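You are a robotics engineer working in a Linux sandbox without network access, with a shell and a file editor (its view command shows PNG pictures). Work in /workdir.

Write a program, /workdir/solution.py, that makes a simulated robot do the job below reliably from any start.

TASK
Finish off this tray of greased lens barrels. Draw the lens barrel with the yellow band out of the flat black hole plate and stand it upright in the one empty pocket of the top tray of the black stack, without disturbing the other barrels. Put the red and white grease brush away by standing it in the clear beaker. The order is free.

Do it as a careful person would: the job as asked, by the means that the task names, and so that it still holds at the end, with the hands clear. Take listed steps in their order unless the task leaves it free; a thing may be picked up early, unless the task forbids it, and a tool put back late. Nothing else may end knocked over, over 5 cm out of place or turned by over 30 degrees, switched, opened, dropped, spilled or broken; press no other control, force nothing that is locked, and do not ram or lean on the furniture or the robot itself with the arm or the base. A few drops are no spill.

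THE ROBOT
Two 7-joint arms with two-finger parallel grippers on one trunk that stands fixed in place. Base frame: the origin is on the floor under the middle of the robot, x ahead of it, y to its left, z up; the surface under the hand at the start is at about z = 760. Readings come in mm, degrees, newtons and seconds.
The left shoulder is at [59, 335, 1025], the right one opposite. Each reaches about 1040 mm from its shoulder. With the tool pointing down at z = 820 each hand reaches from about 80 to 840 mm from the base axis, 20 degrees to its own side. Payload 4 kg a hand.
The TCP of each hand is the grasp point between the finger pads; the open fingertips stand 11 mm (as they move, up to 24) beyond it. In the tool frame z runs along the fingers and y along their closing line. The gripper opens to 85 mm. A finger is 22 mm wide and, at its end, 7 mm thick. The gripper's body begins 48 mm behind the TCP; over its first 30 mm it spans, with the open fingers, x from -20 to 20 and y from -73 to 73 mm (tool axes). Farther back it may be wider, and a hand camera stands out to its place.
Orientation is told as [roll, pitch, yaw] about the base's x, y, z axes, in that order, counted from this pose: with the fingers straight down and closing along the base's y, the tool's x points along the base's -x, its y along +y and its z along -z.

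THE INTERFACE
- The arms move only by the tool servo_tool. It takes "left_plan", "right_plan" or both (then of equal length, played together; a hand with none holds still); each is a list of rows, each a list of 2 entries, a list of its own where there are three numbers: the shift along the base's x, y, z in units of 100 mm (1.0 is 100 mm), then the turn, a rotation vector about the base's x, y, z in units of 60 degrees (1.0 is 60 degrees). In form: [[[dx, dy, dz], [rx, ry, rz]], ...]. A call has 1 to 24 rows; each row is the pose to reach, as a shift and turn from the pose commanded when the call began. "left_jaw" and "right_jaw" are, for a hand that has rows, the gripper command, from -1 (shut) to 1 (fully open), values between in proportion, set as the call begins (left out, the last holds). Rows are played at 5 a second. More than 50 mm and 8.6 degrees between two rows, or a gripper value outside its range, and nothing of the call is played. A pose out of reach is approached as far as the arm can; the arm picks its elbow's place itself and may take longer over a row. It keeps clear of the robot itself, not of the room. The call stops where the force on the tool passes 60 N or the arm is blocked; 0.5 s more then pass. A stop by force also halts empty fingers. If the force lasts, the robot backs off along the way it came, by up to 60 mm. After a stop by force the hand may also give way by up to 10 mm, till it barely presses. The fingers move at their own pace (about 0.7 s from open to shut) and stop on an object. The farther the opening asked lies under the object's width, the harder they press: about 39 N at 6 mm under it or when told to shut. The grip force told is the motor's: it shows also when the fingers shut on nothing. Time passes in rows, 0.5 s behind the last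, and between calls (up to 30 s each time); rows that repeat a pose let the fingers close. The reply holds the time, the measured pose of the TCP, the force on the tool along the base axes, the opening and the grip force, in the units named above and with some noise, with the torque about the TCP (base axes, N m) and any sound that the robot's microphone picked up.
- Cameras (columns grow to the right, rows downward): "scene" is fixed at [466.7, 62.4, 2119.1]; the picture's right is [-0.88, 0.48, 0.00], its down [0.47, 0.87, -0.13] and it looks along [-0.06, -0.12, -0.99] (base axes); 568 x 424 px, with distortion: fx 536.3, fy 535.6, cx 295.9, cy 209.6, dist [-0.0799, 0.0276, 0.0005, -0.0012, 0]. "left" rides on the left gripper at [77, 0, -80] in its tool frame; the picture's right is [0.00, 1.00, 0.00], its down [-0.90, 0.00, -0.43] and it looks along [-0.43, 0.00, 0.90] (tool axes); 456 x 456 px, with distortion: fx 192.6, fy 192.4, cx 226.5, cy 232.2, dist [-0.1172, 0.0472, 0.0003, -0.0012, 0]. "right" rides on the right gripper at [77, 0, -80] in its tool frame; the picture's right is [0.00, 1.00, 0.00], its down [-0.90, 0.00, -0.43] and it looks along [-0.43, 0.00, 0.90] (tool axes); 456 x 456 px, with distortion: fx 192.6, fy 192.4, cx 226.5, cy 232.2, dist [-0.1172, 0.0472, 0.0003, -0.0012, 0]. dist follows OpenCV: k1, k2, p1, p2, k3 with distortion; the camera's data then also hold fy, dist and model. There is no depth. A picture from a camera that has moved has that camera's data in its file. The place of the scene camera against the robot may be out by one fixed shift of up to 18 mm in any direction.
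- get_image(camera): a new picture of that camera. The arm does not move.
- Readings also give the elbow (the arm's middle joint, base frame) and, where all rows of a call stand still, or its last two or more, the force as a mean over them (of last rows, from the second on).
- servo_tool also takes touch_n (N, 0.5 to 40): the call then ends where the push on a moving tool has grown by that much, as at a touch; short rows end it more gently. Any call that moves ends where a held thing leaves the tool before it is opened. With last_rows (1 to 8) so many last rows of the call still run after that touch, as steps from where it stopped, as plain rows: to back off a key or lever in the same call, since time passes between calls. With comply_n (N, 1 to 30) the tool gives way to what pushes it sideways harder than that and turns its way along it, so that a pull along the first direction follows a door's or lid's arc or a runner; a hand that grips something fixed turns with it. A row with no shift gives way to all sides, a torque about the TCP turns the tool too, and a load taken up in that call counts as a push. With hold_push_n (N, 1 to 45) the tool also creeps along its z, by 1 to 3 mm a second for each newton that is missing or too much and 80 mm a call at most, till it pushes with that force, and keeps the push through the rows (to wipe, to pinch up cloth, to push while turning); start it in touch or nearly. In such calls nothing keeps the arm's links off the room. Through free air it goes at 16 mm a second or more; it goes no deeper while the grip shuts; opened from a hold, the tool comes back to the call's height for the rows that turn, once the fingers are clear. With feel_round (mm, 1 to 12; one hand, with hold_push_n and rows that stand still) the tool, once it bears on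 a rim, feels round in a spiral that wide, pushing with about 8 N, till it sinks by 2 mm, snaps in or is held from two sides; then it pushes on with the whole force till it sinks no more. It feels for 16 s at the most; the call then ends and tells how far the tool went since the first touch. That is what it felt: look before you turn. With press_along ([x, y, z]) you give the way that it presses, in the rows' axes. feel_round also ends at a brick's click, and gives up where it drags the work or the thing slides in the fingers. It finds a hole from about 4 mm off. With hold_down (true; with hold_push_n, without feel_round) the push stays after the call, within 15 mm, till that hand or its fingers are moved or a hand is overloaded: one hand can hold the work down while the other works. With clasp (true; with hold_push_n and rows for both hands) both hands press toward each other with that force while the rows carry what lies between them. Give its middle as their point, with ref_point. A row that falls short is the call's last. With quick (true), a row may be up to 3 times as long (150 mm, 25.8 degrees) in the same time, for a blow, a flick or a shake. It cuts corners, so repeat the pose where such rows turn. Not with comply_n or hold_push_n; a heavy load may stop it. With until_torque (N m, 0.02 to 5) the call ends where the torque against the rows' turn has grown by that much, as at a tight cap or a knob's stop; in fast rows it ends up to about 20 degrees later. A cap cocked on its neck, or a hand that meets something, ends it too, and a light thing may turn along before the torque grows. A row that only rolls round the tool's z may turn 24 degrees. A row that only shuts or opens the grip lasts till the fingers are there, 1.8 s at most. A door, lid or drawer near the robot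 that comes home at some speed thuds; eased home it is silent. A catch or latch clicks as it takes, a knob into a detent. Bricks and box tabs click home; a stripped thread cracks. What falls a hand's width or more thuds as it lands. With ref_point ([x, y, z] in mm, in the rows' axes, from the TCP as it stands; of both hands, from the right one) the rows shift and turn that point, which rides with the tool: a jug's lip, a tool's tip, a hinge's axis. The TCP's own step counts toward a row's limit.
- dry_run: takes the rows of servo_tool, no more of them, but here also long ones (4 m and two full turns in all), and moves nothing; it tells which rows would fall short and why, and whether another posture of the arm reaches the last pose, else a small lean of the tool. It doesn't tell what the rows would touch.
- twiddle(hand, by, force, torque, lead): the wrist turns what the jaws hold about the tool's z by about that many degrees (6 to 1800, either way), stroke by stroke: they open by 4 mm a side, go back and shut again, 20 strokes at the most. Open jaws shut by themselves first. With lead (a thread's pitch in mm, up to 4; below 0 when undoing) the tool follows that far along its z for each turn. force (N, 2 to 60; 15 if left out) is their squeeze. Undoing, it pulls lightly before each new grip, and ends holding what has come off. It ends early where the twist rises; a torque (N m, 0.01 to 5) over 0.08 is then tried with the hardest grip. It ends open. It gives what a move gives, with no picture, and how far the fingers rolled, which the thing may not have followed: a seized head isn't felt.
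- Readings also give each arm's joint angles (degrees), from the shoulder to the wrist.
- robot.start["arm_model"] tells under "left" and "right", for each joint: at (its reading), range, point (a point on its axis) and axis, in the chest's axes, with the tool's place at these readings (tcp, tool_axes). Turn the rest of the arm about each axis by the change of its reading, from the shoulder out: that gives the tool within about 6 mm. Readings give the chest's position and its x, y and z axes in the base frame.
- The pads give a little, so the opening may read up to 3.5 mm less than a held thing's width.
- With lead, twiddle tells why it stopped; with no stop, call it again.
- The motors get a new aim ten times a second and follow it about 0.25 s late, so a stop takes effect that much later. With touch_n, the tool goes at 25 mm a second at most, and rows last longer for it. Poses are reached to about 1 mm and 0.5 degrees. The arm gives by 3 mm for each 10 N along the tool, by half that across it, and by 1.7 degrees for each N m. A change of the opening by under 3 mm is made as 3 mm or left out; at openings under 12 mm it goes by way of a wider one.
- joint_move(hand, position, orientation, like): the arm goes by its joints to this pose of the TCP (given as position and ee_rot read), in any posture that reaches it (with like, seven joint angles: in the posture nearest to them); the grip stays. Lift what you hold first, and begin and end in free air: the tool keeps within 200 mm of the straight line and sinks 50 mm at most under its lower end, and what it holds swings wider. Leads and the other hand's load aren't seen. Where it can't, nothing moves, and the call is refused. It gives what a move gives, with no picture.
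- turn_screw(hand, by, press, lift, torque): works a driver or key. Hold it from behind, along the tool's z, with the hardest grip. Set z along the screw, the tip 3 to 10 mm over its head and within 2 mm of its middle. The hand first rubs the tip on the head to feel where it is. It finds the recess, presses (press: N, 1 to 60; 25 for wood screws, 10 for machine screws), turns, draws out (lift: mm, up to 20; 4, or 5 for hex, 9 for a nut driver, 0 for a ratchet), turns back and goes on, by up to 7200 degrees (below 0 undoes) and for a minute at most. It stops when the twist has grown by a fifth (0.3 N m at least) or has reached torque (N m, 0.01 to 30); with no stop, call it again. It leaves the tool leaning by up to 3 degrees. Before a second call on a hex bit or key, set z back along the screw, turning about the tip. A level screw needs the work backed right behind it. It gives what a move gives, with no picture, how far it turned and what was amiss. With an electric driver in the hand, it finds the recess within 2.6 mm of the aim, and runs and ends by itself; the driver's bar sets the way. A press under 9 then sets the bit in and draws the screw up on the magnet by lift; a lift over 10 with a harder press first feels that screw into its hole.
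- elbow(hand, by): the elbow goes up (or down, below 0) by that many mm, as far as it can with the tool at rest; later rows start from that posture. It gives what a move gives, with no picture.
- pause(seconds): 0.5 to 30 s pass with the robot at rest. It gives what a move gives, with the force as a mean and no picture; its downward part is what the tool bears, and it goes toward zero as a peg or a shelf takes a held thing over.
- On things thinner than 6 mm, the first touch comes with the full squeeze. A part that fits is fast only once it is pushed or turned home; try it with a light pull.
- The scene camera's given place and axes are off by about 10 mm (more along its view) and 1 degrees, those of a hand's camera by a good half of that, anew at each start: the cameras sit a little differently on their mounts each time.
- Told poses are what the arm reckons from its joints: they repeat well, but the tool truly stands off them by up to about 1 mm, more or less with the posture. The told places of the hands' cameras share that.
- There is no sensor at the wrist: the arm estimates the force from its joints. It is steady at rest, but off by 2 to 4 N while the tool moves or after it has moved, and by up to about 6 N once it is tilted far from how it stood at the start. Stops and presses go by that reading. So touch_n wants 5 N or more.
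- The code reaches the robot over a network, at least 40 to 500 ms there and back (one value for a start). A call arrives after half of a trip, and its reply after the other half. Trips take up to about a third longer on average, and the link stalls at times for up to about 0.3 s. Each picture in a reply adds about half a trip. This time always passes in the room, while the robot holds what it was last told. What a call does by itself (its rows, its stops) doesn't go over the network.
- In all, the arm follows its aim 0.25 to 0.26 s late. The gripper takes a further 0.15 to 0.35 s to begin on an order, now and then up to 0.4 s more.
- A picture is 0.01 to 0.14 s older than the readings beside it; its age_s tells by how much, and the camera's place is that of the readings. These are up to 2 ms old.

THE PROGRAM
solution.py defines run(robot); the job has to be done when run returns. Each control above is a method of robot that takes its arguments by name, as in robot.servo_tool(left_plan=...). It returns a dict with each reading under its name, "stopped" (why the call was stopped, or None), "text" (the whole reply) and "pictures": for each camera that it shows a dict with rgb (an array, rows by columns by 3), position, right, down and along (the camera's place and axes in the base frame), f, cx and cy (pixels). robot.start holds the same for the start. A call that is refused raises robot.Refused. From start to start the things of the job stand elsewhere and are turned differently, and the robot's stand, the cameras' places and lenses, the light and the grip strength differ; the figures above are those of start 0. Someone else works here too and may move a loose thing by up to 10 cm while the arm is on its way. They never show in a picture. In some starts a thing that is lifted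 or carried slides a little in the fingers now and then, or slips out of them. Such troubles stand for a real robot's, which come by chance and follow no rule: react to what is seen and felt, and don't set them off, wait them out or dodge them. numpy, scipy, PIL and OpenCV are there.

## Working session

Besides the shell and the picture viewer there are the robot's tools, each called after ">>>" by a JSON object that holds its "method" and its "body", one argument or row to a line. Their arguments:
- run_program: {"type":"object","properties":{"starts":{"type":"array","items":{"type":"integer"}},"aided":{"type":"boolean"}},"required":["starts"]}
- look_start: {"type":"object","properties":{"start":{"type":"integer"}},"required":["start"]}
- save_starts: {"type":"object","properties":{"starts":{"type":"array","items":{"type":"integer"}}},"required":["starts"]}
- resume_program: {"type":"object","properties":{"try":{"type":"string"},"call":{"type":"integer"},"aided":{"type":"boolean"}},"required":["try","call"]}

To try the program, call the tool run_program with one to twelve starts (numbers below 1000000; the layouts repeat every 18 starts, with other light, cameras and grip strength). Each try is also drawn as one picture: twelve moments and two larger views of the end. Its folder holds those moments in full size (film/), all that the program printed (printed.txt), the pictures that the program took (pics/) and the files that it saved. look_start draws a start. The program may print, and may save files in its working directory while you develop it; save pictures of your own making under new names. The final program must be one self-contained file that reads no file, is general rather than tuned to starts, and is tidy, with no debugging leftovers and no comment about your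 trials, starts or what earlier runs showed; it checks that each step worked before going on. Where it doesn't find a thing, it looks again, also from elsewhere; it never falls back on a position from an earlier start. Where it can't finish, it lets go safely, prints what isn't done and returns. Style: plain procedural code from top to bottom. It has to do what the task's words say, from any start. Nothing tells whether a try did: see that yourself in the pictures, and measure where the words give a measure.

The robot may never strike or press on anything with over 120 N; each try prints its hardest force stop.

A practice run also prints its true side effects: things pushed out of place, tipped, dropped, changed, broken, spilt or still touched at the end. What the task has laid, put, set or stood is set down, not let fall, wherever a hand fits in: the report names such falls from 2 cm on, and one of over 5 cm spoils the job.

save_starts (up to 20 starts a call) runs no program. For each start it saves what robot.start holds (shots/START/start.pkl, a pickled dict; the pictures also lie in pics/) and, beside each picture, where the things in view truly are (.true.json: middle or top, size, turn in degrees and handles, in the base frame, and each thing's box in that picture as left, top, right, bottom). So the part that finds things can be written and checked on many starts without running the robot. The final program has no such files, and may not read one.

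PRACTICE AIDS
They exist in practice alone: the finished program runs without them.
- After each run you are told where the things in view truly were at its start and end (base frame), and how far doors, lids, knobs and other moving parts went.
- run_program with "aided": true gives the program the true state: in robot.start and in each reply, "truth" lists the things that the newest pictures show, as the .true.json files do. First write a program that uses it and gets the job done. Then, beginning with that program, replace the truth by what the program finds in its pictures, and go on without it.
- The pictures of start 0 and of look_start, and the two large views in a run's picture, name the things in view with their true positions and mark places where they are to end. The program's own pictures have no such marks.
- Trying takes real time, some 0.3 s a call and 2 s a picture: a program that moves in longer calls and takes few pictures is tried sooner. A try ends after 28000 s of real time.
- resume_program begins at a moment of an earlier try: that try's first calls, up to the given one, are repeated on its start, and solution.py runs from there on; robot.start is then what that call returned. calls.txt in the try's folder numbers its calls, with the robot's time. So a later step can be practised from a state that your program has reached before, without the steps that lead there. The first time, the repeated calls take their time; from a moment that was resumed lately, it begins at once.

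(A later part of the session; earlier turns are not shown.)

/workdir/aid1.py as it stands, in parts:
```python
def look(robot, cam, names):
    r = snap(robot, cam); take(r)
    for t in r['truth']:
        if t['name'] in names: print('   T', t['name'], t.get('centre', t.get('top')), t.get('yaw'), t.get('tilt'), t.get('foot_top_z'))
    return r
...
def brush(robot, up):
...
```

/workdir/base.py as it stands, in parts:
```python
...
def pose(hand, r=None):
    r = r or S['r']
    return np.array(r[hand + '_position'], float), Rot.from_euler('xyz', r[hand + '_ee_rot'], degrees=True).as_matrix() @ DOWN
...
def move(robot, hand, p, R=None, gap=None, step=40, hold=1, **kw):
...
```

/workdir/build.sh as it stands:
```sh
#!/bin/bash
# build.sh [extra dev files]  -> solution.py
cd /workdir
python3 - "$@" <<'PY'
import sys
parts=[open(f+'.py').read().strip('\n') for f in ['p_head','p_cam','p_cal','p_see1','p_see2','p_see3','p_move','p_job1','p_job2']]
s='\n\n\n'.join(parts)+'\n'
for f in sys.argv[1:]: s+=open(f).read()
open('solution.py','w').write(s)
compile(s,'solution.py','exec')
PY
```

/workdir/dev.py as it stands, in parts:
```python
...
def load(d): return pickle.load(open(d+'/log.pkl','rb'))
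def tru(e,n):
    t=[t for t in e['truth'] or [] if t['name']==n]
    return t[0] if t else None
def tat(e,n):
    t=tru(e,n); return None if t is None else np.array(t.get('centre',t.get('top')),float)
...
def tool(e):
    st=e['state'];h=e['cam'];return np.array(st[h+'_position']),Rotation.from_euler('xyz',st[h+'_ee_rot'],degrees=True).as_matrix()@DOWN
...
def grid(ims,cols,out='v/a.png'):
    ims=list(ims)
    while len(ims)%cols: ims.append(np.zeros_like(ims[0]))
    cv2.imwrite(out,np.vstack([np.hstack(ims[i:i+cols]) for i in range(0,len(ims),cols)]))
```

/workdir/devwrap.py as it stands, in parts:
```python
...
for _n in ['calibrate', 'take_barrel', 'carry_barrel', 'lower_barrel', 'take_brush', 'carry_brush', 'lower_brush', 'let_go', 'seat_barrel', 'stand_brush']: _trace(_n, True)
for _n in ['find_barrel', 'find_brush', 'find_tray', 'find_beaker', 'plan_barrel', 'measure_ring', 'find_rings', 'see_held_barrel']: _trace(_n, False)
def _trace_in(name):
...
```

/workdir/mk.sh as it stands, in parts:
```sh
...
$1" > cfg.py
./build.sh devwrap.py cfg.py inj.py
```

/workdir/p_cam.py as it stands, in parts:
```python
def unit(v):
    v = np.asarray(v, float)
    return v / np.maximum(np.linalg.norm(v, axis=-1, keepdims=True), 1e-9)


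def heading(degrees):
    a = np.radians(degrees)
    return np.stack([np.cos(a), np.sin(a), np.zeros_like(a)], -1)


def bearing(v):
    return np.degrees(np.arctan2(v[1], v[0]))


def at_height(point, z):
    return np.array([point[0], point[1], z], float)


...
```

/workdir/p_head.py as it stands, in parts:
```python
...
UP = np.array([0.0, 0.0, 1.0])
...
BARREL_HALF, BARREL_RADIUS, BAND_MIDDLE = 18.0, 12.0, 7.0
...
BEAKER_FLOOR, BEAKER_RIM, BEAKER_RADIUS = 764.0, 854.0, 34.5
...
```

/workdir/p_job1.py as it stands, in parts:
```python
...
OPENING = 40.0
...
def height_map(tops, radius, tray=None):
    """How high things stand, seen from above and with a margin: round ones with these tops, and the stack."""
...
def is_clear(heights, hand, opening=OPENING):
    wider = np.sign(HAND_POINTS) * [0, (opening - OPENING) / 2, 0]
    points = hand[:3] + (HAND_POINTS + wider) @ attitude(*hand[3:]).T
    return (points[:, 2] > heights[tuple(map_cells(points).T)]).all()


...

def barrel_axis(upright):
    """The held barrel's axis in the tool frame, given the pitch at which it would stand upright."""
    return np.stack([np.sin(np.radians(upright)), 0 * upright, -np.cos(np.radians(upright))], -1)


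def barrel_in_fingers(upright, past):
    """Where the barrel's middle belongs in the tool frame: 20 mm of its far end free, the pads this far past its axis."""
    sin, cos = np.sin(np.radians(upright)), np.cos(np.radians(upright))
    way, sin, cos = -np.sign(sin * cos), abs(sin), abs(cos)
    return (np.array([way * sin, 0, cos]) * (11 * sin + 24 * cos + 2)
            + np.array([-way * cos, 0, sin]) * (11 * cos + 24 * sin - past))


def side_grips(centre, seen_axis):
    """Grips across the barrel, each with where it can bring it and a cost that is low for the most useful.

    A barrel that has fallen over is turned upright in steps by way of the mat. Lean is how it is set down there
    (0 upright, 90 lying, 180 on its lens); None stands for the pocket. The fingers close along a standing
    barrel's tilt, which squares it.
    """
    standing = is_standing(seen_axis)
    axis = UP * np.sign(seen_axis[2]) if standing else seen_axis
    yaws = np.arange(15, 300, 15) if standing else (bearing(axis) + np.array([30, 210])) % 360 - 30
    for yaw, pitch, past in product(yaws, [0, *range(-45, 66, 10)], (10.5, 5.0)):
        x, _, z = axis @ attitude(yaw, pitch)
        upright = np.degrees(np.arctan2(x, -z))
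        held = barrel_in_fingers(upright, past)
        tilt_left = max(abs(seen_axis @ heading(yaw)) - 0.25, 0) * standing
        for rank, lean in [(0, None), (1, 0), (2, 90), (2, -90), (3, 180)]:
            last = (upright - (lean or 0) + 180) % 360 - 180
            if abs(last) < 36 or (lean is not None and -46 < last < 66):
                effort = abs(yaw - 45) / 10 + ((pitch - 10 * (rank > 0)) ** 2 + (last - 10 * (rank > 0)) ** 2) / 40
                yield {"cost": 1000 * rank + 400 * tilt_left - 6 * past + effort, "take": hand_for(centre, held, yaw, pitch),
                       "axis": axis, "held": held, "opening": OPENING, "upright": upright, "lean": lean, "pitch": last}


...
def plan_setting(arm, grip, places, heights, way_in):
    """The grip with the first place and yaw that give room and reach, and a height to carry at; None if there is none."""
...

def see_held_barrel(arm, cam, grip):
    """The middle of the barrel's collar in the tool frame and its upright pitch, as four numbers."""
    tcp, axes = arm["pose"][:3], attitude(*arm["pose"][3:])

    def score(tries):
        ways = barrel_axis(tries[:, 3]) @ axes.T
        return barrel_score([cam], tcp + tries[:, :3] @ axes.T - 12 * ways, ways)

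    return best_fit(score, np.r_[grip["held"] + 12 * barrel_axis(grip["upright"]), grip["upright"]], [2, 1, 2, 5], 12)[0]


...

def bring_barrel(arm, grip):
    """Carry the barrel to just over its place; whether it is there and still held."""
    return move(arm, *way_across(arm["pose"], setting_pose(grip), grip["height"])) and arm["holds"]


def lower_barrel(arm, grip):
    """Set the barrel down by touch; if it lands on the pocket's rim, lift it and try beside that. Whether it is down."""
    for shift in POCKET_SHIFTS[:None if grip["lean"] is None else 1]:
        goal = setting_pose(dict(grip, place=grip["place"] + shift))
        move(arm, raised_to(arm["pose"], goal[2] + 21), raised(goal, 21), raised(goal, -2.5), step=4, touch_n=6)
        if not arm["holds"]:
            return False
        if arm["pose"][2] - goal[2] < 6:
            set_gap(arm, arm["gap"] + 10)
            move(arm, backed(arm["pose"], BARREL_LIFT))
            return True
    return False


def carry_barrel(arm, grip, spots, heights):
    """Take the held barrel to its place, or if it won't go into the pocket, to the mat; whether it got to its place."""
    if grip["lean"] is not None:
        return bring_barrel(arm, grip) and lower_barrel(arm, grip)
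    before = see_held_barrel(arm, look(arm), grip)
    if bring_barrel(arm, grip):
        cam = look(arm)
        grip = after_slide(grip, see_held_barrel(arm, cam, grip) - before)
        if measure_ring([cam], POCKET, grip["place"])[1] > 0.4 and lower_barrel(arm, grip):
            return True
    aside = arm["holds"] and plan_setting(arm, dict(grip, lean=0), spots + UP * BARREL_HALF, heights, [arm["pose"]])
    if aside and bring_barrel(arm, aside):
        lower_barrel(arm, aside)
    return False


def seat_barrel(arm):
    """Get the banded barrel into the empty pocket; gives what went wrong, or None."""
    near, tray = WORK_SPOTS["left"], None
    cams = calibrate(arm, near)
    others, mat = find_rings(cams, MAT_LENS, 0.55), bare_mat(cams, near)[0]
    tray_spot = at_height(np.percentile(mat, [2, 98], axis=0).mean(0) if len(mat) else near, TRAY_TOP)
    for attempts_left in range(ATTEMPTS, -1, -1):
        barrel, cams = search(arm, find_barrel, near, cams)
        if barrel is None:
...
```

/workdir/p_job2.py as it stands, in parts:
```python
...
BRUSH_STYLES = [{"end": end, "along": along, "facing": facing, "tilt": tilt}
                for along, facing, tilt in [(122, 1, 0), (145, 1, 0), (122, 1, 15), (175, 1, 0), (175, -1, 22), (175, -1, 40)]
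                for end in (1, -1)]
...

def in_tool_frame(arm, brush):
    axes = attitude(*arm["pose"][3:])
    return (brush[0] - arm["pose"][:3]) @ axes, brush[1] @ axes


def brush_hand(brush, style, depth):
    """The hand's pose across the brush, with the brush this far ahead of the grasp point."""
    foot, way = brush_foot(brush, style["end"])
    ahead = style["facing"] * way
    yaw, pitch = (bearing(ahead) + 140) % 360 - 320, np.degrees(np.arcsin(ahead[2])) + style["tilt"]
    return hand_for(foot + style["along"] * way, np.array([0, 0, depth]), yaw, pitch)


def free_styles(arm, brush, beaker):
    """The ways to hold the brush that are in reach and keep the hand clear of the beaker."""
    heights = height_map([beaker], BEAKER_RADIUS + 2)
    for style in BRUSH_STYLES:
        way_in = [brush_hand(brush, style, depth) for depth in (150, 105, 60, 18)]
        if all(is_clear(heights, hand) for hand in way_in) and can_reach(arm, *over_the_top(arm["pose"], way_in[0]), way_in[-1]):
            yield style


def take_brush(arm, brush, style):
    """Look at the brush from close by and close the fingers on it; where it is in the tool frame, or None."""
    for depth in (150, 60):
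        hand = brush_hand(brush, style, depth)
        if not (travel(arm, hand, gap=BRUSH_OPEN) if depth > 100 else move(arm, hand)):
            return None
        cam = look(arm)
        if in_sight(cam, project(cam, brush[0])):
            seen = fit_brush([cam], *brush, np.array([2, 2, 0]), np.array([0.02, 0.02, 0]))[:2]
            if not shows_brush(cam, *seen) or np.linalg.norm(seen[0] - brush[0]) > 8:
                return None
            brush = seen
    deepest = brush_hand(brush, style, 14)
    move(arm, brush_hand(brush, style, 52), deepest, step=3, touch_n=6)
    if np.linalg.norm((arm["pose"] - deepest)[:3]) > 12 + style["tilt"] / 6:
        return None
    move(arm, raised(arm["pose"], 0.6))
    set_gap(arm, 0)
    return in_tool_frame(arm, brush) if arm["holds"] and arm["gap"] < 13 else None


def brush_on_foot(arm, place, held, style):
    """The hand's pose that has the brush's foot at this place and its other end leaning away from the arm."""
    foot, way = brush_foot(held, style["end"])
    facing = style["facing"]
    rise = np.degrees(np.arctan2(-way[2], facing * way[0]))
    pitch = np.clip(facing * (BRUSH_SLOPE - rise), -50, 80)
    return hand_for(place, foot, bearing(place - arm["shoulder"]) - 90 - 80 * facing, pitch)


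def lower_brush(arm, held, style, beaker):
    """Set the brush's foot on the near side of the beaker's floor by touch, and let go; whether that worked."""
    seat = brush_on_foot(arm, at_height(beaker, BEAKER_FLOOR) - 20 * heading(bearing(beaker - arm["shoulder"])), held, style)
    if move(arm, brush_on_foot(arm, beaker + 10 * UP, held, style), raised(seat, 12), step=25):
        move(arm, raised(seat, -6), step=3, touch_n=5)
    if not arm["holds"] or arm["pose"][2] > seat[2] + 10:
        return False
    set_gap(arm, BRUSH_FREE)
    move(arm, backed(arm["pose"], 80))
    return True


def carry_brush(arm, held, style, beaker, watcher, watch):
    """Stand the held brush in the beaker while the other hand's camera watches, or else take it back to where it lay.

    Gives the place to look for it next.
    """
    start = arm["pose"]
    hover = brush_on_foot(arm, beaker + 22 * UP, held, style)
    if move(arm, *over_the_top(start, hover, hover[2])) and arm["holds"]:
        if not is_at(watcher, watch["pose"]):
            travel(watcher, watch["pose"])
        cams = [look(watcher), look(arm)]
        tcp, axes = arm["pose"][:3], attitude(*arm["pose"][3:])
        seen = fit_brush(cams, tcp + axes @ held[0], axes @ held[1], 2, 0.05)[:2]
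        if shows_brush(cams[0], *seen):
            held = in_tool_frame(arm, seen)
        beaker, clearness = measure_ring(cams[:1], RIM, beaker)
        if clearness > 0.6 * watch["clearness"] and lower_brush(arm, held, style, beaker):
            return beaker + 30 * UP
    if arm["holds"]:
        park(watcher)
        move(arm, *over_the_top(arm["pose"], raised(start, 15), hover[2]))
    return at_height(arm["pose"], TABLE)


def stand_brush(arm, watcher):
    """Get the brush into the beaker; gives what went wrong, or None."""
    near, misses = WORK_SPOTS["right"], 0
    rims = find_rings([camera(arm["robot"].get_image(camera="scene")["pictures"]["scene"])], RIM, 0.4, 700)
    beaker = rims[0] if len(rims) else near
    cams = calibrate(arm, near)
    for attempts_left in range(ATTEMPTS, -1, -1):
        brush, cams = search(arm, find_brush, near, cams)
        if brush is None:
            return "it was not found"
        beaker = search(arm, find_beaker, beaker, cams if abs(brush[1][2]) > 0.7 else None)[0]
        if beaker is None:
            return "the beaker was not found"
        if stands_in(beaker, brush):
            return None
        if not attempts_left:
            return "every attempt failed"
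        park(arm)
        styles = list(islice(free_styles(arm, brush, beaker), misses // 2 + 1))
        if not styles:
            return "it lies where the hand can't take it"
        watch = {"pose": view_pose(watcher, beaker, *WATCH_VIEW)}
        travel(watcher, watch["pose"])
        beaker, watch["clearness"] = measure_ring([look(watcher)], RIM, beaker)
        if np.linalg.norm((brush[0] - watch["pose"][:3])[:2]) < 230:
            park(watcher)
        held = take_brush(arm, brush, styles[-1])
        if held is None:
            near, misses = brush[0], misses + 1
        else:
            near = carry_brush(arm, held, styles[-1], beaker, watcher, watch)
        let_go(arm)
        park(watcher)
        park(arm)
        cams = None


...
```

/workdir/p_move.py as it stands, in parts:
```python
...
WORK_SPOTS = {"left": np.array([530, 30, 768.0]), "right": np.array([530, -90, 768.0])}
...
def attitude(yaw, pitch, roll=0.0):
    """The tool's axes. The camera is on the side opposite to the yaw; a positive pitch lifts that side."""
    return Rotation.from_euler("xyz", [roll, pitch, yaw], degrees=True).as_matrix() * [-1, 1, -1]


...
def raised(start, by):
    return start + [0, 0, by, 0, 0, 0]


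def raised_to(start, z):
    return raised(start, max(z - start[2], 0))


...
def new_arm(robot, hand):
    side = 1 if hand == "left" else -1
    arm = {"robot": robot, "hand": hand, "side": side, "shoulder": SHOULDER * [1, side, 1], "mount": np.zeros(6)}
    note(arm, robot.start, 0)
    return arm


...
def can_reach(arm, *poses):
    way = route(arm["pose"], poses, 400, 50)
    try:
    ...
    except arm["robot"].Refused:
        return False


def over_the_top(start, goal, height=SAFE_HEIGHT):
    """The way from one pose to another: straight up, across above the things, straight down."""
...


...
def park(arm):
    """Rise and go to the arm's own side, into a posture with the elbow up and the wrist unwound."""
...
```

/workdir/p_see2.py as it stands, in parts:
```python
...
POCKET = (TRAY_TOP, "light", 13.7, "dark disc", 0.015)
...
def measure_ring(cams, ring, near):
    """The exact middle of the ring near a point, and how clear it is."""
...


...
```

View /workdir/v/a.png

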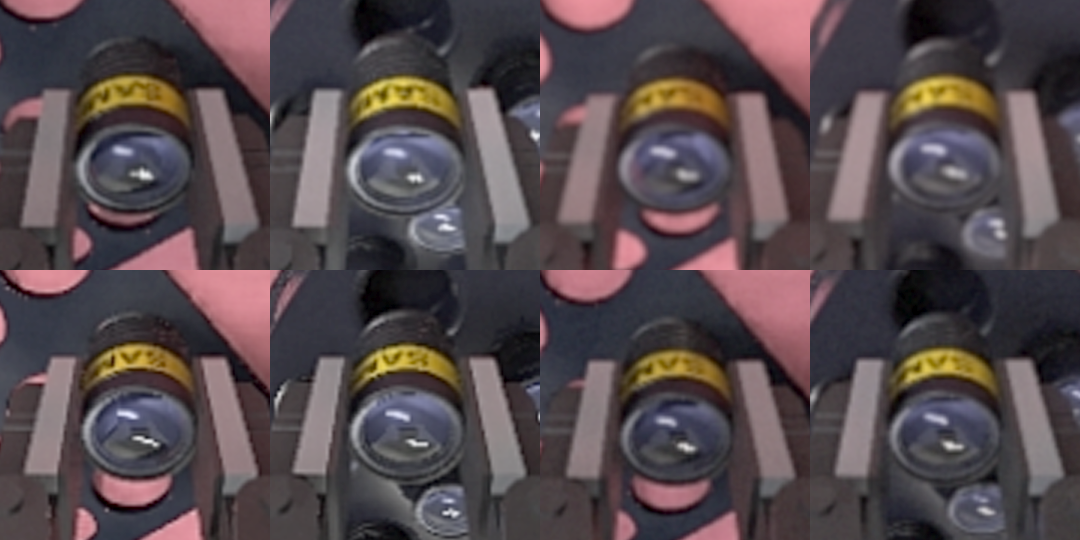

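```bash
cd /workdir && cat > t_x.py <<'EOF'
from dev import *
n='sample lens barrel'
for f in sorted(glob.glob('runs/*/log.pkl')):
    d=f[:-8]
    try: L=load(d)
    except Exception as ex: print(d,'bad'); continue
    prev=None
    for i,e in enumerate(L):
        if not isinstance(e,dict) or e.get('cam')!='left' or 'state' not in e or not e.get('truth'): continue
        st=e['state']
        if not (st.get('left_grasp_force',0)>5 and 18<st.get('left_finger_gap',0)<30) or tat(e,n) is None: prev=None; continue
        p,R=tool(e); q=(tat(e,n)-p)@R
        if prev is not None:
            dq=q-prev[0]
            if np.abs(dq).max()>1.5 or abs(tru(e,n).get('tilt',0)-prev[1])>2: print(d[5:],i,e['tag'],'dq',dq,'tilt',prev[1],tru(e,n).get('tilt'),'pitch',prev[2],st['left_ee_rot'][1], 'yaw',prev[3],tru(e,n).get('yaw'))
        else: pass
        prev=(q,tru(e,n).get('tilt',0),st['left_ee_rot'][1],tru(e,n).get('yaw'))
EOF
python3 t_x.py
```

```text
011_start201 13 carry_barrel dq [-0.1  0.6  2.6] tilt 0 1 pitch 0.0 0.1 yaw -90.0 -78.0
011_start908 19 carry_barrel dq [0.  0.5 2. ] tilt 12 19 pitch 14.7 -16.0 yaw -90.0 -101.0
011_start908 25 carry_barrel dq [-0.4 -0.2  0.4] tilt 12 18 pitch 14.9 -14.5 yaw -95.0 -98.0
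015_start2 46 carry_barrel dq [0.2 0.8 0.7] tilt 90 0 pitch 65.0 -25.1 yaw 11.0 -66.0
```

```bash
cd /workdir && for s in 14 15 7; do echo "== $s"; head -8 runs/020_start$s/printed.txt; awk '/DROP/{c++} c>=1' runs/020_start$s/log.txt | awk '/= carry_brush/{k++} k<2{print}' | grep -v "pic \|find_rings\|measure_ring" | cut -c1-210 | tail -22; done
```

```text
== 14
35 true [434.  94. 790.] 0 err [-0.  1.  1.] tilt 7 ([45.0, 0.0], None, 0, [438.0, 215.0, 872.0], 45, 40.0, 940)
124 brush [ 392. -147.  764.] 65 0 [1, 122, 1, 0] [-0. -1. 22.]
129 drop at [ 665. -126.  996.] -> [ 682. -115.  764.] 43.0 136
129 ['carry_brush'] emulated: the held thing left the tool
182 brush [ 696. -103.  766.] 43 -1 [-1, 145, 1, 0] [-57.   0.  17.]
185 ['carry_brush'] right short
219 ['stand_brush'] right short
264 brush [ 696. -103.  764.] 44 -1 [-1, 145, 1, 0] [-57.   0.  20.]
 150.6    r 8 [ 657.1 -157.9 1011. ] [  -0.2   26.1 -163.5] gap 0.0 31.0 F [0.9 0.2 0.4] [ 44  31  46  85 -35  49  27]  
 152.9    r 8 [ 696.8 -257.1 1004.7] [  -0.1   37.6 -113.7] gap 0.0 31.1 F [ 1.8  0.1 -0.6] [ -8  40   4  68 -43  69  92]  
 152.9  = find_beaker  [752.3, -130.26, 854.0] cpu 0.28
 154.4    r 2 [ 696.6 -256.6 1040.8] [   0.    37.6 -113.7] gap 0.0 30.9 F [ 1.3 -1.1 -1. ] [ -8  39   4  64 -41  73  88]  
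 157.7   J r [ 449.7 -400.  1099.8] [  0.1  -0.1 -50. ] [-11  11  -1  84   0  85 140] 
 161.1    l 13 [ 655.2   31.6 1004.5] [  0.2  49.8 121.2] gap 34.6 0.0 F [-2.4 -0.4  2.4] [  2  33 -15  92 -57  32  91]  
 162.2    l 2 [ 654.9   31.6 1040. ] [  0.1  49.8 121.1] gap 34.6 0.0 F [-1.1 -2.5 -0.3] [  4  30 -12  89 -53  36  84]  
 165.8   J l [ 449.5  400.8 1100.7] [ 0.   0.  50.2] [-14  12  -4  84   1  85 139] 
 165.8 > take_brush
 170.8    r 22 [ 575.  -243.8 1028.2] [  0.1   0.8 150. ] gap 19.8 0.0 F [ 0.5 -1.1  1.7] [ 22  30  21  70 -10  81 -32]  
 174.7    r 17 [ 656.  -139.7  917.7] [ 0.   1.5 43.6] gap 19.8 0.0 F [-1.4 -1.  -0.9] [  32   54   39   52  -30   84 -139]  
 176.2    r 4 [ 656.2 -141.3  826.9] [-0.2  1.3 43.1] gap 19.8 0.0 F [ 0.1 -1.1  0.9] [  33   58   37   60  -32   72 -137]  
 180.3    r 17 [ 654.2 -142.2  785. ] [-0.1  1.5 43.6] gap 19.8 0.1 F [-2.  -1.6  5.8] [  33   61   36   62  -33   67 -135]  
 181.3    r 2 [ 654.2 -142.2  785. ] [-0.1  1.5 43.6] gap 19.8 0.2 F [-1.4 -1.3  4.2] [  33   61   36   62  -33   67 -135]  
 182.4    r 1 [ 654.8 -142.7  785.1] [-0.2  1.4 43.7] gap 8.3 41.8 F [-0.5 -1.4  4. ] [  33   61   36   62  -33   67 -135]  
 182.4       T grease brush [682.0, -115.0, 764.0] 44.0 134
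 182.4  = take_brush  [[-57.46, 0.33, 17.42], [-1.0, -0.01, 0.0]] cpu 0.05
 182.4 > carry_brush
 185.4    r 22 [ 670.1 -138.4 1012. ] [-0.1  8.7 62.3] gap 8.3 42.5 F [-0.3 -1.5  0.5] [  22   64   35    7  -27  117 -133]  ['right hand out of reach, approached as far as the arm can: row 10 (row 10: joint 6 
 185.4       T grease brush [686.0, -106.0, 987.0] 62.0 133
 189.0    r 10 [ 654.6 -142.9  800.2] [-0.2  1.4 44. ] gap 8.3 41.8 F [ 0.  -0.4  0.3] [  37   62   47   62  -42   72 -130]  
 189.0       T grease brush [682.0, -115.0, 779.0] 44.0 134
== 15
36 true [484.  44. 790.] 0 err [-1.  2.  1.] tilt 6 ([45.0, 0.0], None, 0, [488.0, 168.0, 872.0], 45, 40.0, 940)
124 brush [ 440. -196.  765.] 65 0 [1, 122, 1, 0] [-0. -0. 20.]
129 drop at [ 714. -163.  994.] -> [ 713. -148.  765.] 34.0 162
129 ['carry_brush'] emulated: the held thing left the tool
178 brush [ 727. -138.  764.] 34 -1 [-1, 175, 1, 0] [-87.   0.  19.]
181 ['carry_brush'] right short
182 ['carry_brush'] right short
217 ['stand_brush'] right short
 149.3    r 3 [ 639.   -87.2 1005.1] [  0.1  37.9 143.7] gap 0.0 18.8 F [-1.3  0.6 -1.1] [ 73  55  77  74 -26  61 -48]  
 151.6    r 8 [ 654.5 -190.5 1011.5] [   0.1   26.2 -166.3] gap 0.0 18.3 F [-2.1  1.4  0.4] [ 41  30  44  87 -32  48  26]  
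 154.0    r 8 [ 689.4 -290.2 1004.7] [  -0.4   37.7 -116.4] gap 0.0 18.5 F [-3.6  1.3  0.3] [-12  39   2  70 -42  68  93]  
 154.0  = find_beaker  [749.43, -169.39, 854.0] cpu 0.28
 155.4    r 2 [ 688.9 -290.2 1041. ] [  -0.4   37.6 -116.4] gap 0.0 19.0 F [-2.1  0.5  1.3] [-12  37   2  66 -40  73  89]  
 158.7   J r [ 449.6 -400.1 1100.3] [ -0.1   0.1 -49.8] [-12  12  -2  84   0  85 140] 
 161.9    l 12 [ 658.5   -3.5 1004.4] [  0.   49.7 118.7] gap 33.5 0.0 F [-1.6  0.   1.6] [  6  35 -14  88 -55  32  88]  
 163.1    l 2 [ 658.2   -3.4 1040.1] [ -0.1  49.8 118.6] gap 33.5 0.0 F [-1.9  1.7  0.3] [  8  32 -11  85 -51  36  81]  
 166.8   J l [ 449.9  400.4 1100.7] [ 0.1 -0.2 50.1] [-15  12  -5  84   1  85 139] 
 166.8 > take_brush
 170.7    r 14 [ 658.1 -185.2  916.2] [ 0.1  1.3 34. ] gap 20.0 0.1 F [-1.8  1.3 -1.1] [ -9  67 -78  54  64  96 171]  
 172.0    r 3 [ 656.6 -186.4  825.2] [ 0.1  1.3 34.5] gap 20.0 0.0 F [-0.9  1.9 -0.7] [-11  73 -75  61  68  87 167]  
 176.1    r 17 [ 656.3 -187.3  784.9] [ 0.2  1.3 34.5] gap 20.0 0.0 F [-1.3  1.   1.8] [-11  76 -73  63  69  83 166] stopped in row 17 (right hand): the force on the tool changed by as much as was asked; the 
 177.1    r 2 [ 656.3 -187.3  785. ] [ 0.2  1.3 34.5] gap 20.0 0.0 F [-1.1  1.2  1.6] [-11  76 -73  63  69  83 166]  
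 178.5    r 1 [ 656.3 -187.2  785.1] [ 0.2  1.3 34.5] gap 8.8 22.5 F [-1.1  1.   1.2] [-11  76 -73  63  69  83 166]  
 178.5       T grease brush [713.0, -148.0, 764.0] 35.0 164
 178.5  = take_brush  [[-86.52, 0.25, 18.94], [-1.0, -0.0, 0.0]] cpu 0.05
 178.5 > carry_brush
 180.7    r 22 [ 654.9 -186.9 1031.8] [ 0.2  1.3 34.5] gap 8.8 22.6 F [-1.9  1.2 -1.2] [  -2   67 -104   37   86  118  176]  ['right hand out of reach, approached as far as the arm can: row 6 (row 6: joint 6, 7
 180.7       T grease brush [711.0, -147.0, 1009.0] 36.0 164
 181.7    r 9 [ 653.  -186.6 1040.2] [ 0.1  0.6 34. ] gap 8.8 22.9 F [-0.8  1.7 -0.9] [  -2   66 -104   37   85  118  175]  ['right hand out of reach, approached as far as the arm can: row 2 (row 2: joint 6, 7 
 181.7       T grease brush [709.0, -147.0, 1018.0] 35.0 164
== 7
34 true [534.  94. 790.] 0 err [-1.  2.  0.] tilt 2 ([45.0, 0.0], None, 0, [538.0, 217.0, 872.0], 60, 40.0, 940)
121 brush [ 492. -146.  764.] 65 0 [1, 122, 1, 0] [-1. -0. 21.]
127 drop at [ 822. -114.  996.] -> [865. -57. 764.] 33.0 180
127 ['carry_brush'] emulated: the held thing left the tool
181 brush [881. -47. 763.] 33 -1 [-1, 175, -1, 40] [65.  1. 82.]
184 ['carry_brush'] right short
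240 brush [880. -45. 765.] 33 -1 [-1, 175, -1, 40] [66.  0. 79.]
243 ['carry_brush'] right short
 159.6    dry right hand would fall short: row 2, 3, 4 (row 2: joint 4 at its end (1 is at the shoulder); short by 288.0 mm and 44.0 degrees; no clear posture reaches the las
 159.6    dry right hand would fall short: row 1, 2, 3, 4 (row 1: joint 6 at its end (1 is at the shoulder); short by 70.0 mm and 9.0 degrees; no clear posture reaches the la
 159.6    dry right hand would fall short: row 1, 2, 3, 4 (row 1: joint 6 at its end (1 is at the shoulder); short by 128.0 mm and 17.0 degrees; no clear posture reaches the 
 163.4    l 13 [ 763.4   32.8 1004.4] [  0.7  49.9 126. ] gap 33.6 0.0 F [0.8 1.7 2.3] [  6  44  -8  70 -48  38  76]  
 164.7    l 2 [ 763.4   33.2 1040.7] [  0.5  49.9 125.9] gap 33.6 0.1 F [-1.   2.6 -1. ] [  7  42  -6  67 -46  42  71]  
 168.9   J l [ 450.3  400.5 1100.6] [-0.1  0.2 50.1] [-15  12  -5  83   1  85 140] 
 168.9 > take_brush
 173.1    r 18 [ 728.3 -146.6  881.5] [   0.4   38.8 -146.7] gap 19.8 0.0 F [ 0.5 -0.5 -0.3] [  4  42  -7  91 -44  15  64]  
 173.1  = fit_brush [[880.89, -46.27, 763.24], [0.84, 0.55, -0.02], 0.67]
 173.1  = shows_brush True
 174.6    r 4 [ 776.9 -114.7  811. ] [  -0.1   39.1 -147. ] gap 19.8 0.0 F [ 0.6 -1.5 -0.5] [  7  54  -8  80 -43  12  64]  
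 174.6  = fit_brush [[881.2, -46.22, 763.24], [0.84, 0.55, -0.02], 0.71]
 174.6  = shows_brush True
 178.4    r 17 [ 796.2 -101.7  785.3] [   0.    39.2 -146.4] gap 19.8 0.1 F [-0.8 -0.5  3. ] [  8  59  -7  75 -43  13  63] stopped in row 15 (right hand): the force on the tool changed by as much as was asked; 
 179.4    r 2 [ 795.5 -102.1  785.4] [   0.    39.2 -146.4] gap 19.8 0.1 F [ 0.9 -0.4  1.3] [  8  59  -7  75 -43  13  63]  
 180.8    r 1 [ 795.3 -102.1  785.5] [  -0.1   39.2 -146.4] gap 6.1 30.5 F [ 0.7 -0.6  0.8] [  8  59  -7  75 -43  13  63]  
 180.8  = take_brush  [[65.34, 1.13, 82.01], [0.76, 0.01, 0.65]] cpu 0.14
 180.8 > carry_brush
 184.0    r 22 [ 815.  -104.9 1055.2] [   0.2   30.3 -124.8] gap 6.1 30.1 F [-1.  -1.   1.8] [  9  65  24   2 -45  92  42]  ['right hand out of reach, approached as far as the arm can: row 11 (row 11: joint 4 a
 184.0       T grease brush [861.0, -40.0, 1021.0] 55.0 171
 187.2    r 10 [ 795.  -101.5  800.3] [  -0.2   39.3 -146.4] gap 6.1 30.8 F [ 1.7 -1.1 -1.4] [ 16  57   9  76 -67  22  78]  
 187.2       T grease brush [865.0, -55.0, 779.0] 33.0 180
```

```bash
cd /workdir && cat t_plan.py | head -70; python3 - <<'EOF'
import pickle
s=pickle.load(open('/workdir/shots/1/start.pkl','rb'))
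import json
print(json.dumps(s['arm_model']['right'])[:1800])
EOF
```

```text
exec(open('dev.py').read())
import collections
can_reach=lambda arm,*p: all(-20<=q[3]<=300 and -46<=q[4]<=66 for q in p[1:])
L=load('runs/014_start10'); cams=cm(L,8,9,10,11); tray=find_tray(cams); others=find_rings(cm(L,*range(8)),MAT_LENS,0.55)
others=others[np.linalg.norm((others-[484,44,0])[:,:2],axis=1)>18]
heights=height_map(others,BARREL_RADIUS,tray); c8=cm(L,*range(8))
arm={'pose':pose([500,100,1000],60,0)}; n=heading(283.); t=heading(13.); corner=np.array([488,167,0.])+31.6*n-31.6*t
rng=np.random.default_rng(1); cnt=collections.Counter(); im=cv2.cvtColor((heights[750:950,550:750]>0).astype(np.uint8)*120,cv2.COLOR_GRAY2BGR); im=cv2.resize(im,None,fx=4,fy=4,interpolation=cv2.INTER_NEAREST)
spots=bare_spots(c8,np.array([484,100,790.]),SHOULDER); print(len(spots),spots[:3])
N=0
while N<300:
    c=np.array([480,110,0.])+rng.normal(size=3)*[40,40,0]; u=rng.random()
    axis=UP if u<0.25 else -UP if u<0.4 else heading(rng.uniform(0,360)); c[2]=790 if u<0.4 else 784
    pts=np.array([c+12*heading(a) for a in range(0,360,20)] if u<0.4 else [c+a*axis+b*np.cross(UP,axis) for a in np.linspace(-17,17,7) for b in np.linspace(-11,11,5)])
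    if (((pts-corner)@n<0)&((pts-corner)@t>0)).any() or np.linalg.norm((pts[:,None]-others)[...,:2],axis=2).min()<12: continue
    N+=1
    g=plan_barrel(arm,c,axis,tray['pocket'],spots,heights)
    k=None if g is None else int(g['cost']+300)//1000; cnt[('up' if u<0.25 else 'inv' if u<0.4 else 'lie',k)]+=1
    px=lambda p:(int((p[1]/2+50+.5)*4),int((p[0]/2-150+.5)*4)); col={None:(0,0,255),4:(0,200,255),0:(0,255,0)}.get(k,(255,200,0))
    cv2.circle(im,px(c),3,col,-1)
    if k is None: cv2.line(im,px(c-17*axis),px(c+17*axis),col,1)
print(sorted(cnt.items(),key=str)); cv2.imwrite('v/a.png',im)
{"at": [-31.05, 18.81, -69.37, 85.27, 17.44, 88.05, 142.16], "range": [[-175.0, 175.0], [-126.0, 126.0], [-175.0, 175.0], [2.0, 145.0], [-175.0, 175.0], [-117.0, 117.0], [-175.0, 175.0]], "point": [[60.0, -330.0, -128.4], [57.2, -334.6, 0.0], [112.0, -375.1, 199.1], [166.5, -405.2, 400.2], [327.2, -272.4, 394.8], [410.6, -207.3, 391.1], [410.1, -206.9, 223.6]], "axis": [[0.0, 0.0, 1.0], [0.5158, 0.8567, 0.0], [-0.2762, 0.1663, -0.9466], [-0.5772, 0.7588, 0.3017], [-0.7886, -0.6139, 0.0351], [-0.6142, 0.7892, 0.0023], [0.0022, -0.0012, 1.0]], "slides": [false, false, false, false, false, false, false], "tcp": [409.8, -206.8, 81.6], "tool_axes": [[-1.0, -0.001, 0.0022], [-0.001, 1.0, 0.0012], [-0.0022, 0.0012, -1.0]]}
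```

```bash
cd /workdir && mkdir -p old/v022 && cp p_*.py old/v022/ && python3 - <<'EOF'
import re
s=open('p_job1.py').read()
a=s.index('def see_held_barrel'); b=s.index('def bring_barrel')
s=s[:a]+s[b:]
a=s.index('def barrel_axis'); b=s.index('def barrel_in_fingers')
s=s[:a]+s[b:]
s=s.replace('''"""Where the barrel's middle belongs in the tool frame: 20 mm of its far end free, the pads this far past its axis."""''',
'''"""Where the barrel's middle belongs in the tool frame, given the hand's pitch at which it would stand upright.

    20 mm of its far end stay free, and the pads reach this far past its axis.
    """''')
s=s.replace('''"opening": OPENING, "upright": upright, "lean": lean''','''"opening": OPENING, "lean": lean''')
s=s.replace('if arm["pose"][2] - goal[2] < 6:','if arm["pose"][2] - goal[2] < 7:')
a=s.index('def carry_barrel'); b=s.index('def seat_barrel')
s=s[:a]+'''def carry_barrel(arm, grip, spots, heights):
    """Take the held barrel to its place, or if it won't go into the pocket, to the mat; whether it got to its place."""
    if grip["lean"] is not None:
        return bring_barrel(arm, grip) and lower_barrel(arm, grip)
    if bring_barrel(arm, grip) and measure_ring([look(arm)], POCKET, grip["place"])[1] > 0.4 and lower_barrel(arm, grip):
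        return True
    aside = arm["holds"] and plan_setting(arm, dict(grip, lean=0), spots + UP * BARREL_HALF, heights, [arm["pose"]])
    if aside and bring_barrel(arm, aside):
        lower_barrel(arm, aside)
    return False


'''+s[b:]
open('p_job1.py','w').write(s)

s=open('p_job2.py').read()
s=s.replace('''def in_tool_frame(arm, brush):
    axes = attitude(*arm["pose"][3:])
    return (brush[0] - arm["pose"][:3]) @ axes, brush[1] @ axes
''','''def in_tool_frame(hand, brush):
    axes = attitude(*hand[3:])
    return (brush[0] - hand[:3]) @ axes, brush[1] @ axes
''')
s=s.replace('in_tool_frame(arm, brush) if','in_tool_frame(arm["pose"], brush) if').replace('in_tool_frame(arm, seen)','in_tool_frame(arm["pose"], seen)')
a=s.index('def brush_on_foot'); b=s.index('def lower_brush')
bof=s[a:b]; s=s[:a]+s[b:]
a=s.index('def free_styles'); b=s.index('def take_brush')
s=s[:a]+bof+'''def brush_seat(arm, beaker, held, style):
    """The hand's pose that has the brush's foot on the near side of the beaker's floor."""
    return brush_on_foot(arm, at_height(beaker, BEAKER_FLOOR) - 20 * heading(bearing(beaker - arm["shoulder"])), held, style)


def brush_way(arm, start, beaker, held, style):
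    """The way to carry the brush: up over the things, in to where the wrist turns freely, and on to over the beaker."""
    hover = brush_on_foot(arm, beaker + 22 * UP, held, style)
    out = (start[:3] - arm["shoulder"]) * [1, 1, 0]
    inner = start[:3] - unit(out) * max(np.linalg.norm(out) - 540, 0)
    return [raised(start, 120), pose(at_height(inner, max(hover[2], start[2] + 120)), *start[3:5]), hover]


def free_styles(arm, brush, beaker):
    """The ways to hold the brush that keep the hand clear of the beaker, and are in reach all the way into it."""
    heights = height_map([beaker], BEAKER_RADIUS + 2)
    for style in BRUSH_STYLES:
        way_in = [brush_hand(brush, style, depth) for depth in (150, 105, 60, 18)]
        held = in_tool_frame(way_in[-1], brush)
        way = [*over_the_top(arm["pose"], way_in[0]), way_in[-1],
               *brush_way(arm, way_in[-1], beaker, held, style), brush_seat(arm, beaker, held, style)]
        if all(is_clear(heights, hand) for hand in way_in) and can_reach(arm, *way):
            yield style


'''+s[b:]
s=s.replace('''    """Set the brush's foot on the near side of the beaker's floor by touch, and let go; whether that worked."""
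    seat = brush_on_foot(arm, at_height(beaker, BEAKER_FLOOR) - 20 * heading(bearing(beaker - arm["shoulder"])), held, style)
''','''    """Set the brush's foot on the beaker's floor by touch, and let go; whether that worked."""
    seat = brush_seat(arm, beaker, held, style)
''')
s=s.replace('''    hover = brush_on_foot(arm, beaker + 22 * UP, held, style)
    if move(arm, *over_the_top(start, hover, hover[2])) and arm["holds"]:''','''    lifted, inner, hover = brush_way(arm, start, beaker, held, style)
    if move(arm, lifted, inner, hover) and arm["holds"]:''')
s=s.replace('''        move(arm, *over_the_top(arm["pose"], raised(start, 15), hover[2]))''','''        move(arm, raised_to(arm["pose"], hover[2]), inner, lifted, raised(start, 15))''')
s=s.replace('''    near, misses = WORK_SPOTS["right"], 0
''','''    near, last_seen, misses = WORK_SPOTS["right"], np.zeros(3), 0
''')
s=s.replace('''        park(arm)
        styles = list(''','''        misses = misses + 1 if np.linalg.norm(brush[0] - last_seen) < 20 else 0
        near = last_seen = brush[0]
        park(arm)
        styles = list(''')
s=s.replace('''        if np.linalg.norm((brush[0] - watch["pose"][:3])[:2]) < 230:''','''        if styles[-1] != BRUSH_STYLES[0] or np.linalg.norm((brush[0] - watch["pose"][:3])[:2]) < 230:''')
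s=s.replace('''        if held is None:
            near, misses = brush[0], misses + 1
        else:
            near = carry''','''        if held is not None:
            near = carry''')
open('p_job2.py','w').write(s)
s=open('devwrap.py').read().replace(", 'see_held_barrel']","]"); open('devwrap.py','w').write(s)
EOF
cat > x_cover.py <<'EOF'


def run(robot):
    import pickle, collections
    left, right = new_arm(robot, "left"), new_arm(robot, "right")
    park(right); park(left)
    t = [t for t in robot.start["truth"] if t["name"] == "beaker"][0]
    beaker = at_height(t["top"], BEAKER_RIM)
    rng = np.random.default_rng(0); out = []
    texts = []
    dr = robot.dry_run
    class P:
        Refused = robot.Refused
        def dry_run(s, **k):
            try: r = dr(**k)
            except robot.Refused as e: texts.append('REFUSED ' + str(e)); raise
            texts.append('%d rows ' % len(k['right_plan']) + r['text'][:200]); return r
    right['robot'] = P()
    while len(out) < 150:
        c = np.array([rng.uniform(400, 960), rng.uniform(-330, 20), 764.0]); axis = heading(rng.uniform(0, 360) if rng.random() < 0.5 else rng.normal(30, 25))
        line = c + np.linspace(-122, 88, 30)[:, None] * axis
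        if np.linalg.norm((line - beaker)[:, :2], axis=1).min() < 41: continue
        texts.clear()
        st = next(free_styles(right, (c, axis), beaker), None)
        out.append((c, axis, st, list(texts)))
    pickle.dump((beaker, out), open("cover.pkl", "wb"))
    print(collections.Counter(str(o[2] and list(o[2].values())) for o in out))
EOF
./build.sh x_cover.py
```

```text
(no output)
```

>>> {"method": "run_program", "body": {
  "starts": [14,7],
  "aided": true
}}

```text
start 14: the program ran to its end; ended at 54 s after 630 calls; force stops 0; side effects: none; picture: runs/023_start14/film.png
truly, at the start (base frame, mm): sample lens barrel middle [434.0, 94.0, 790.0], turned -90.0 degrees; front right pocket top [438.0, 217.0, 854.0], turned -77.0 degrees; grease brush middle [384.0, -161.0, 764.0], turned 65.0 degrees; beaker top [751.0, -130.0, 764.0], turned -52.0 degrees; lens barrel middle [428.0, 261.0, 872.0], turned -90.0 degrees; lens barrel middle [483.0, 228.0, 872.0], turned -90.0 degrees; lens barrel middle [473.0, 272.0, 872.0], turned -90.0 degrees; lens barrel middle [418.0, 305.0, 872.0], turned -90.0 degrees; lens barrel middle [463.0, 315.0, 872.0], turned -90.0 degrees; lens barrel middle [528.0, 238.0, 872.0], turned -90.0 degrees; lens barrel middle [408.0, 349.0, 872.0], turned -90.0 degrees; lens barrel middle [518.0, 282.0, 872.0], turned -90.0 degrees; lens barrel middle [453.0, 359.0, 872.0], turned -90.0 degrees; lens barrel middle [508.0, 326.0, 872.0], turned -90.0 degrees; top blister tray middle [512.0, 303.0, 862.0], turned -77.0 degrees; greased lens barrel middle [572.0, 248.0, 872.0], turned -137.0 degrees
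truly, at the end (base frame, mm): sample lens barrel middle [434.0, 94.0, 790.0], turned -90.0 degrees; front right pocket top [438.0, 217.0, 854.0], turned -77.0 degrees; grease brush middle [384.0, -161.0, 764.0], turned 65.0 degrees; beaker top [751.0, -130.0, 764.0], turned -52.0 degrees; lens barrel middle [453.0, 359.0, 872.0], turned -90.0 degrees; lens barrel middle [498.0, 370.0, 872.0], turned -90.0 degrees; lens barrel middle [408.0, 349.0, 872.0], turned -90.0 degrees; lens barrel middle [463.0, 315.0, 872.0], turned -90.0 degrees; lens barrel middle [508.0, 326.0, 872.0], turned -90.0 degrees; greased lens barrel middle [542.0, 380.0, 872.0], turned -136.0 degrees; lens barrel middle [418.0, 305.0, 872.0], turned -90.0 degrees; greased lens barrel middle [552.0, 336.0, 872.0], turned -128.0 degrees; lens barrel middle [473.0, 272.0, 872.0], turned -90.0 degrees; top blister tray middle [512.0, 303.0, 862.0], turned -77.0 degrees; lens barrel middle [518.0, 282.0, 872.0], turned -90.0 degrees; greased lens barrel middle [587.0, 390.0, 872.0], turned 154.0 degrees
Counter({'[1, 122, 1, 0]': 75, 'None': 41, '[1, 122, 1, 15]': 14, '[-1, 175, -1, 22]': 9, '[1, 175, -1, 22]': 3, '[-1, 122, 1, 0]': 2, '[-1, 122, 1, 15]': 2, '[-1, 145, 1, 0]': 1, '[1, 145, 1, 0]': 1, '[-1, 175, 1, 0]': 1, '[1, 175, 1, 0]': 1})

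start 7: the program ran to its end; ended at 57 s after 540 calls; force stops 0; side effects: none; picture: runs/023_start7/film.png
truly, at the start (base frame, mm): sample lens barrel middle [534.0, 94.0, 790.0], turned -90.0 degrees; front right pocket top [538.0, 217.0, 854.0], turned -77.0 degrees; grease brush middle [484.0, -161.0, 764.0], turned 65.0 degrees; beaker top [873.0, -122.0, 764.0], turned -147.0 degrees; lens barrel middle [528.0, 261.0, 872.0], turned -90.0 degrees; lens barrel middle [518.0, 305.0, 872.0], turned -90.0 degrees; lens barrel middle [583.0, 228.0, 872.0], turned -90.0 degrees; lens barrel middle [573.0, 272.0, 872.0], turned -90.0 degrees; lens barrel middle [508.0, 349.0, 872.0], turned -90.0 degrees; lens barrel middle [563.0, 315.0, 872.0], turned -90.0 degrees; lens barrel middle [484.0, 128.0, 790.0], turned -150.0 degrees; lens barrel middle [628.0, 238.0, 872.0], turned -90.0 degrees; lens barrel middle [618.0, 282.0, 872.0], turned -90.0 degrees; lens barrel middle [553.0, 359.0, 872.0], turned -90.0 degrees; top blister tray middle [612.0, 303.0, 862.0], turned -77.0 degrees; lens barrel middle [608.0, 326.0, 872.0], turned -90.0 degrees
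truly, at the end (base frame, mm): sample lens barrel middle [534.0, 94.0, 790.0], turned -90.0 degrees; front right pocket top [538.0, 217.0, 854.0], turned -77.0 degrees; grease brush middle [484.0, -161.0, 764.0], turned 65.0 degrees; beaker top [873.0, -122.0, 764.0], turned -147.0 degrees; lens barrel middle [508.0, 349.0, 872.0], turned -90.0 degrees; lens barrel middle [553.0, 359.0, 872.0], turned -90.0 degrees; lens barrel middle [518.0, 305.0, 872.0], turned -90.0 degrees; lens barrel middle [563.0, 315.0, 872.0], turned -90.0 degrees; lens barrel middle [598.0, 370.0, 872.0], turned -90.0 degrees; lens barrel middle [528.0, 261.0, 872.0], turned -90.0 degrees; lens barrel middle [608.0, 326.0, 872.0], turned -90.0 degrees; lens barrel middle [573.0, 272.0, 872.0], turned -90.0 degrees; clear tray cover middle [519.0, -559.0, 858.0], turned -100.0 degrees; greased lens barrel middle [642.0, 380.0, 872.0], turned -136.0 degrees; clear tray cover middle [519.0, -559.0, 850.0], turned -100.0 degrees; top blister tray middle [612.0, 303.0, 862.0], turned -77.0 degrees
Counter({'[1, 122, 1, 0]': 84, 'None': 39, '[1, 122, 1, 15]': 20, '[-1, 122, 1, 15]': 4, '[-1, 122, 1, 0]': 2, '[1, 145, 1, 0]': 1})
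```

```bash
cd /workdir && cat > t_cov.py <<'EOF'
from dev import *
import collections
ims=[]
for d in sys.argv[1:]:
    beaker,out=pickle.load(open(d+'/cover.pkl','rb'))
    im=np.full((760,620,3),255,np.uint8); px=lambda p:(int(160-p[1]),int(1060-p[0]))
    cv2.circle(im,px(beaker),35,(0,0,0),2)
    for r in (600,735,814,889): cv2.circle(im,px([59,-335]),r,(200,200,200),1)
    for c,a,st,tx in out:
        col=(0,0,255) if st is None else (0,170,0) if st['end']>0 else (255,120,0)
        cv2.arrowedLine(im,px(c-30*a),px(c+30*a),col,2 if st is None else 1,tipLength=0.2)
    ims.append(im)
    print(d,collections.Counter(t[:8] for o in out for t in o[3]).most_common(20))
grid(ims,len(ims))
EOF
python3 t_cov.py runs/023_start14 runs/023_start7
```

```text
runs/023_start14 [('10 rows ', 185), ('9 rows r', 127), ('11 rows ', 100), ('13 rows ', 42), ('9 rows e', 40), ('15 rows ', 34), ('12 rows ', 33), ('14 rows ', 21), ('18 rows ', 17), ('17 rows ', 9), ('16 rows ', 8), ('19 rows ', 6), ('8 rows e', 4), ('8 rows r', 2)]
runs/023_start7 [('10 rows ', 155), ('9 rows r', 95), ('11 rows ', 90), ('9 rows e', 48), ('12 rows ', 44), ('13 rows ', 26), ('14 rows ', 24), ('15 rows ', 23), ('18 rows ', 11), ('19 rows ', 6), ('8 rows r', 6), ('16 rows ', 5), ('8 rows e', 4), ('17 rows ', 1)]
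```

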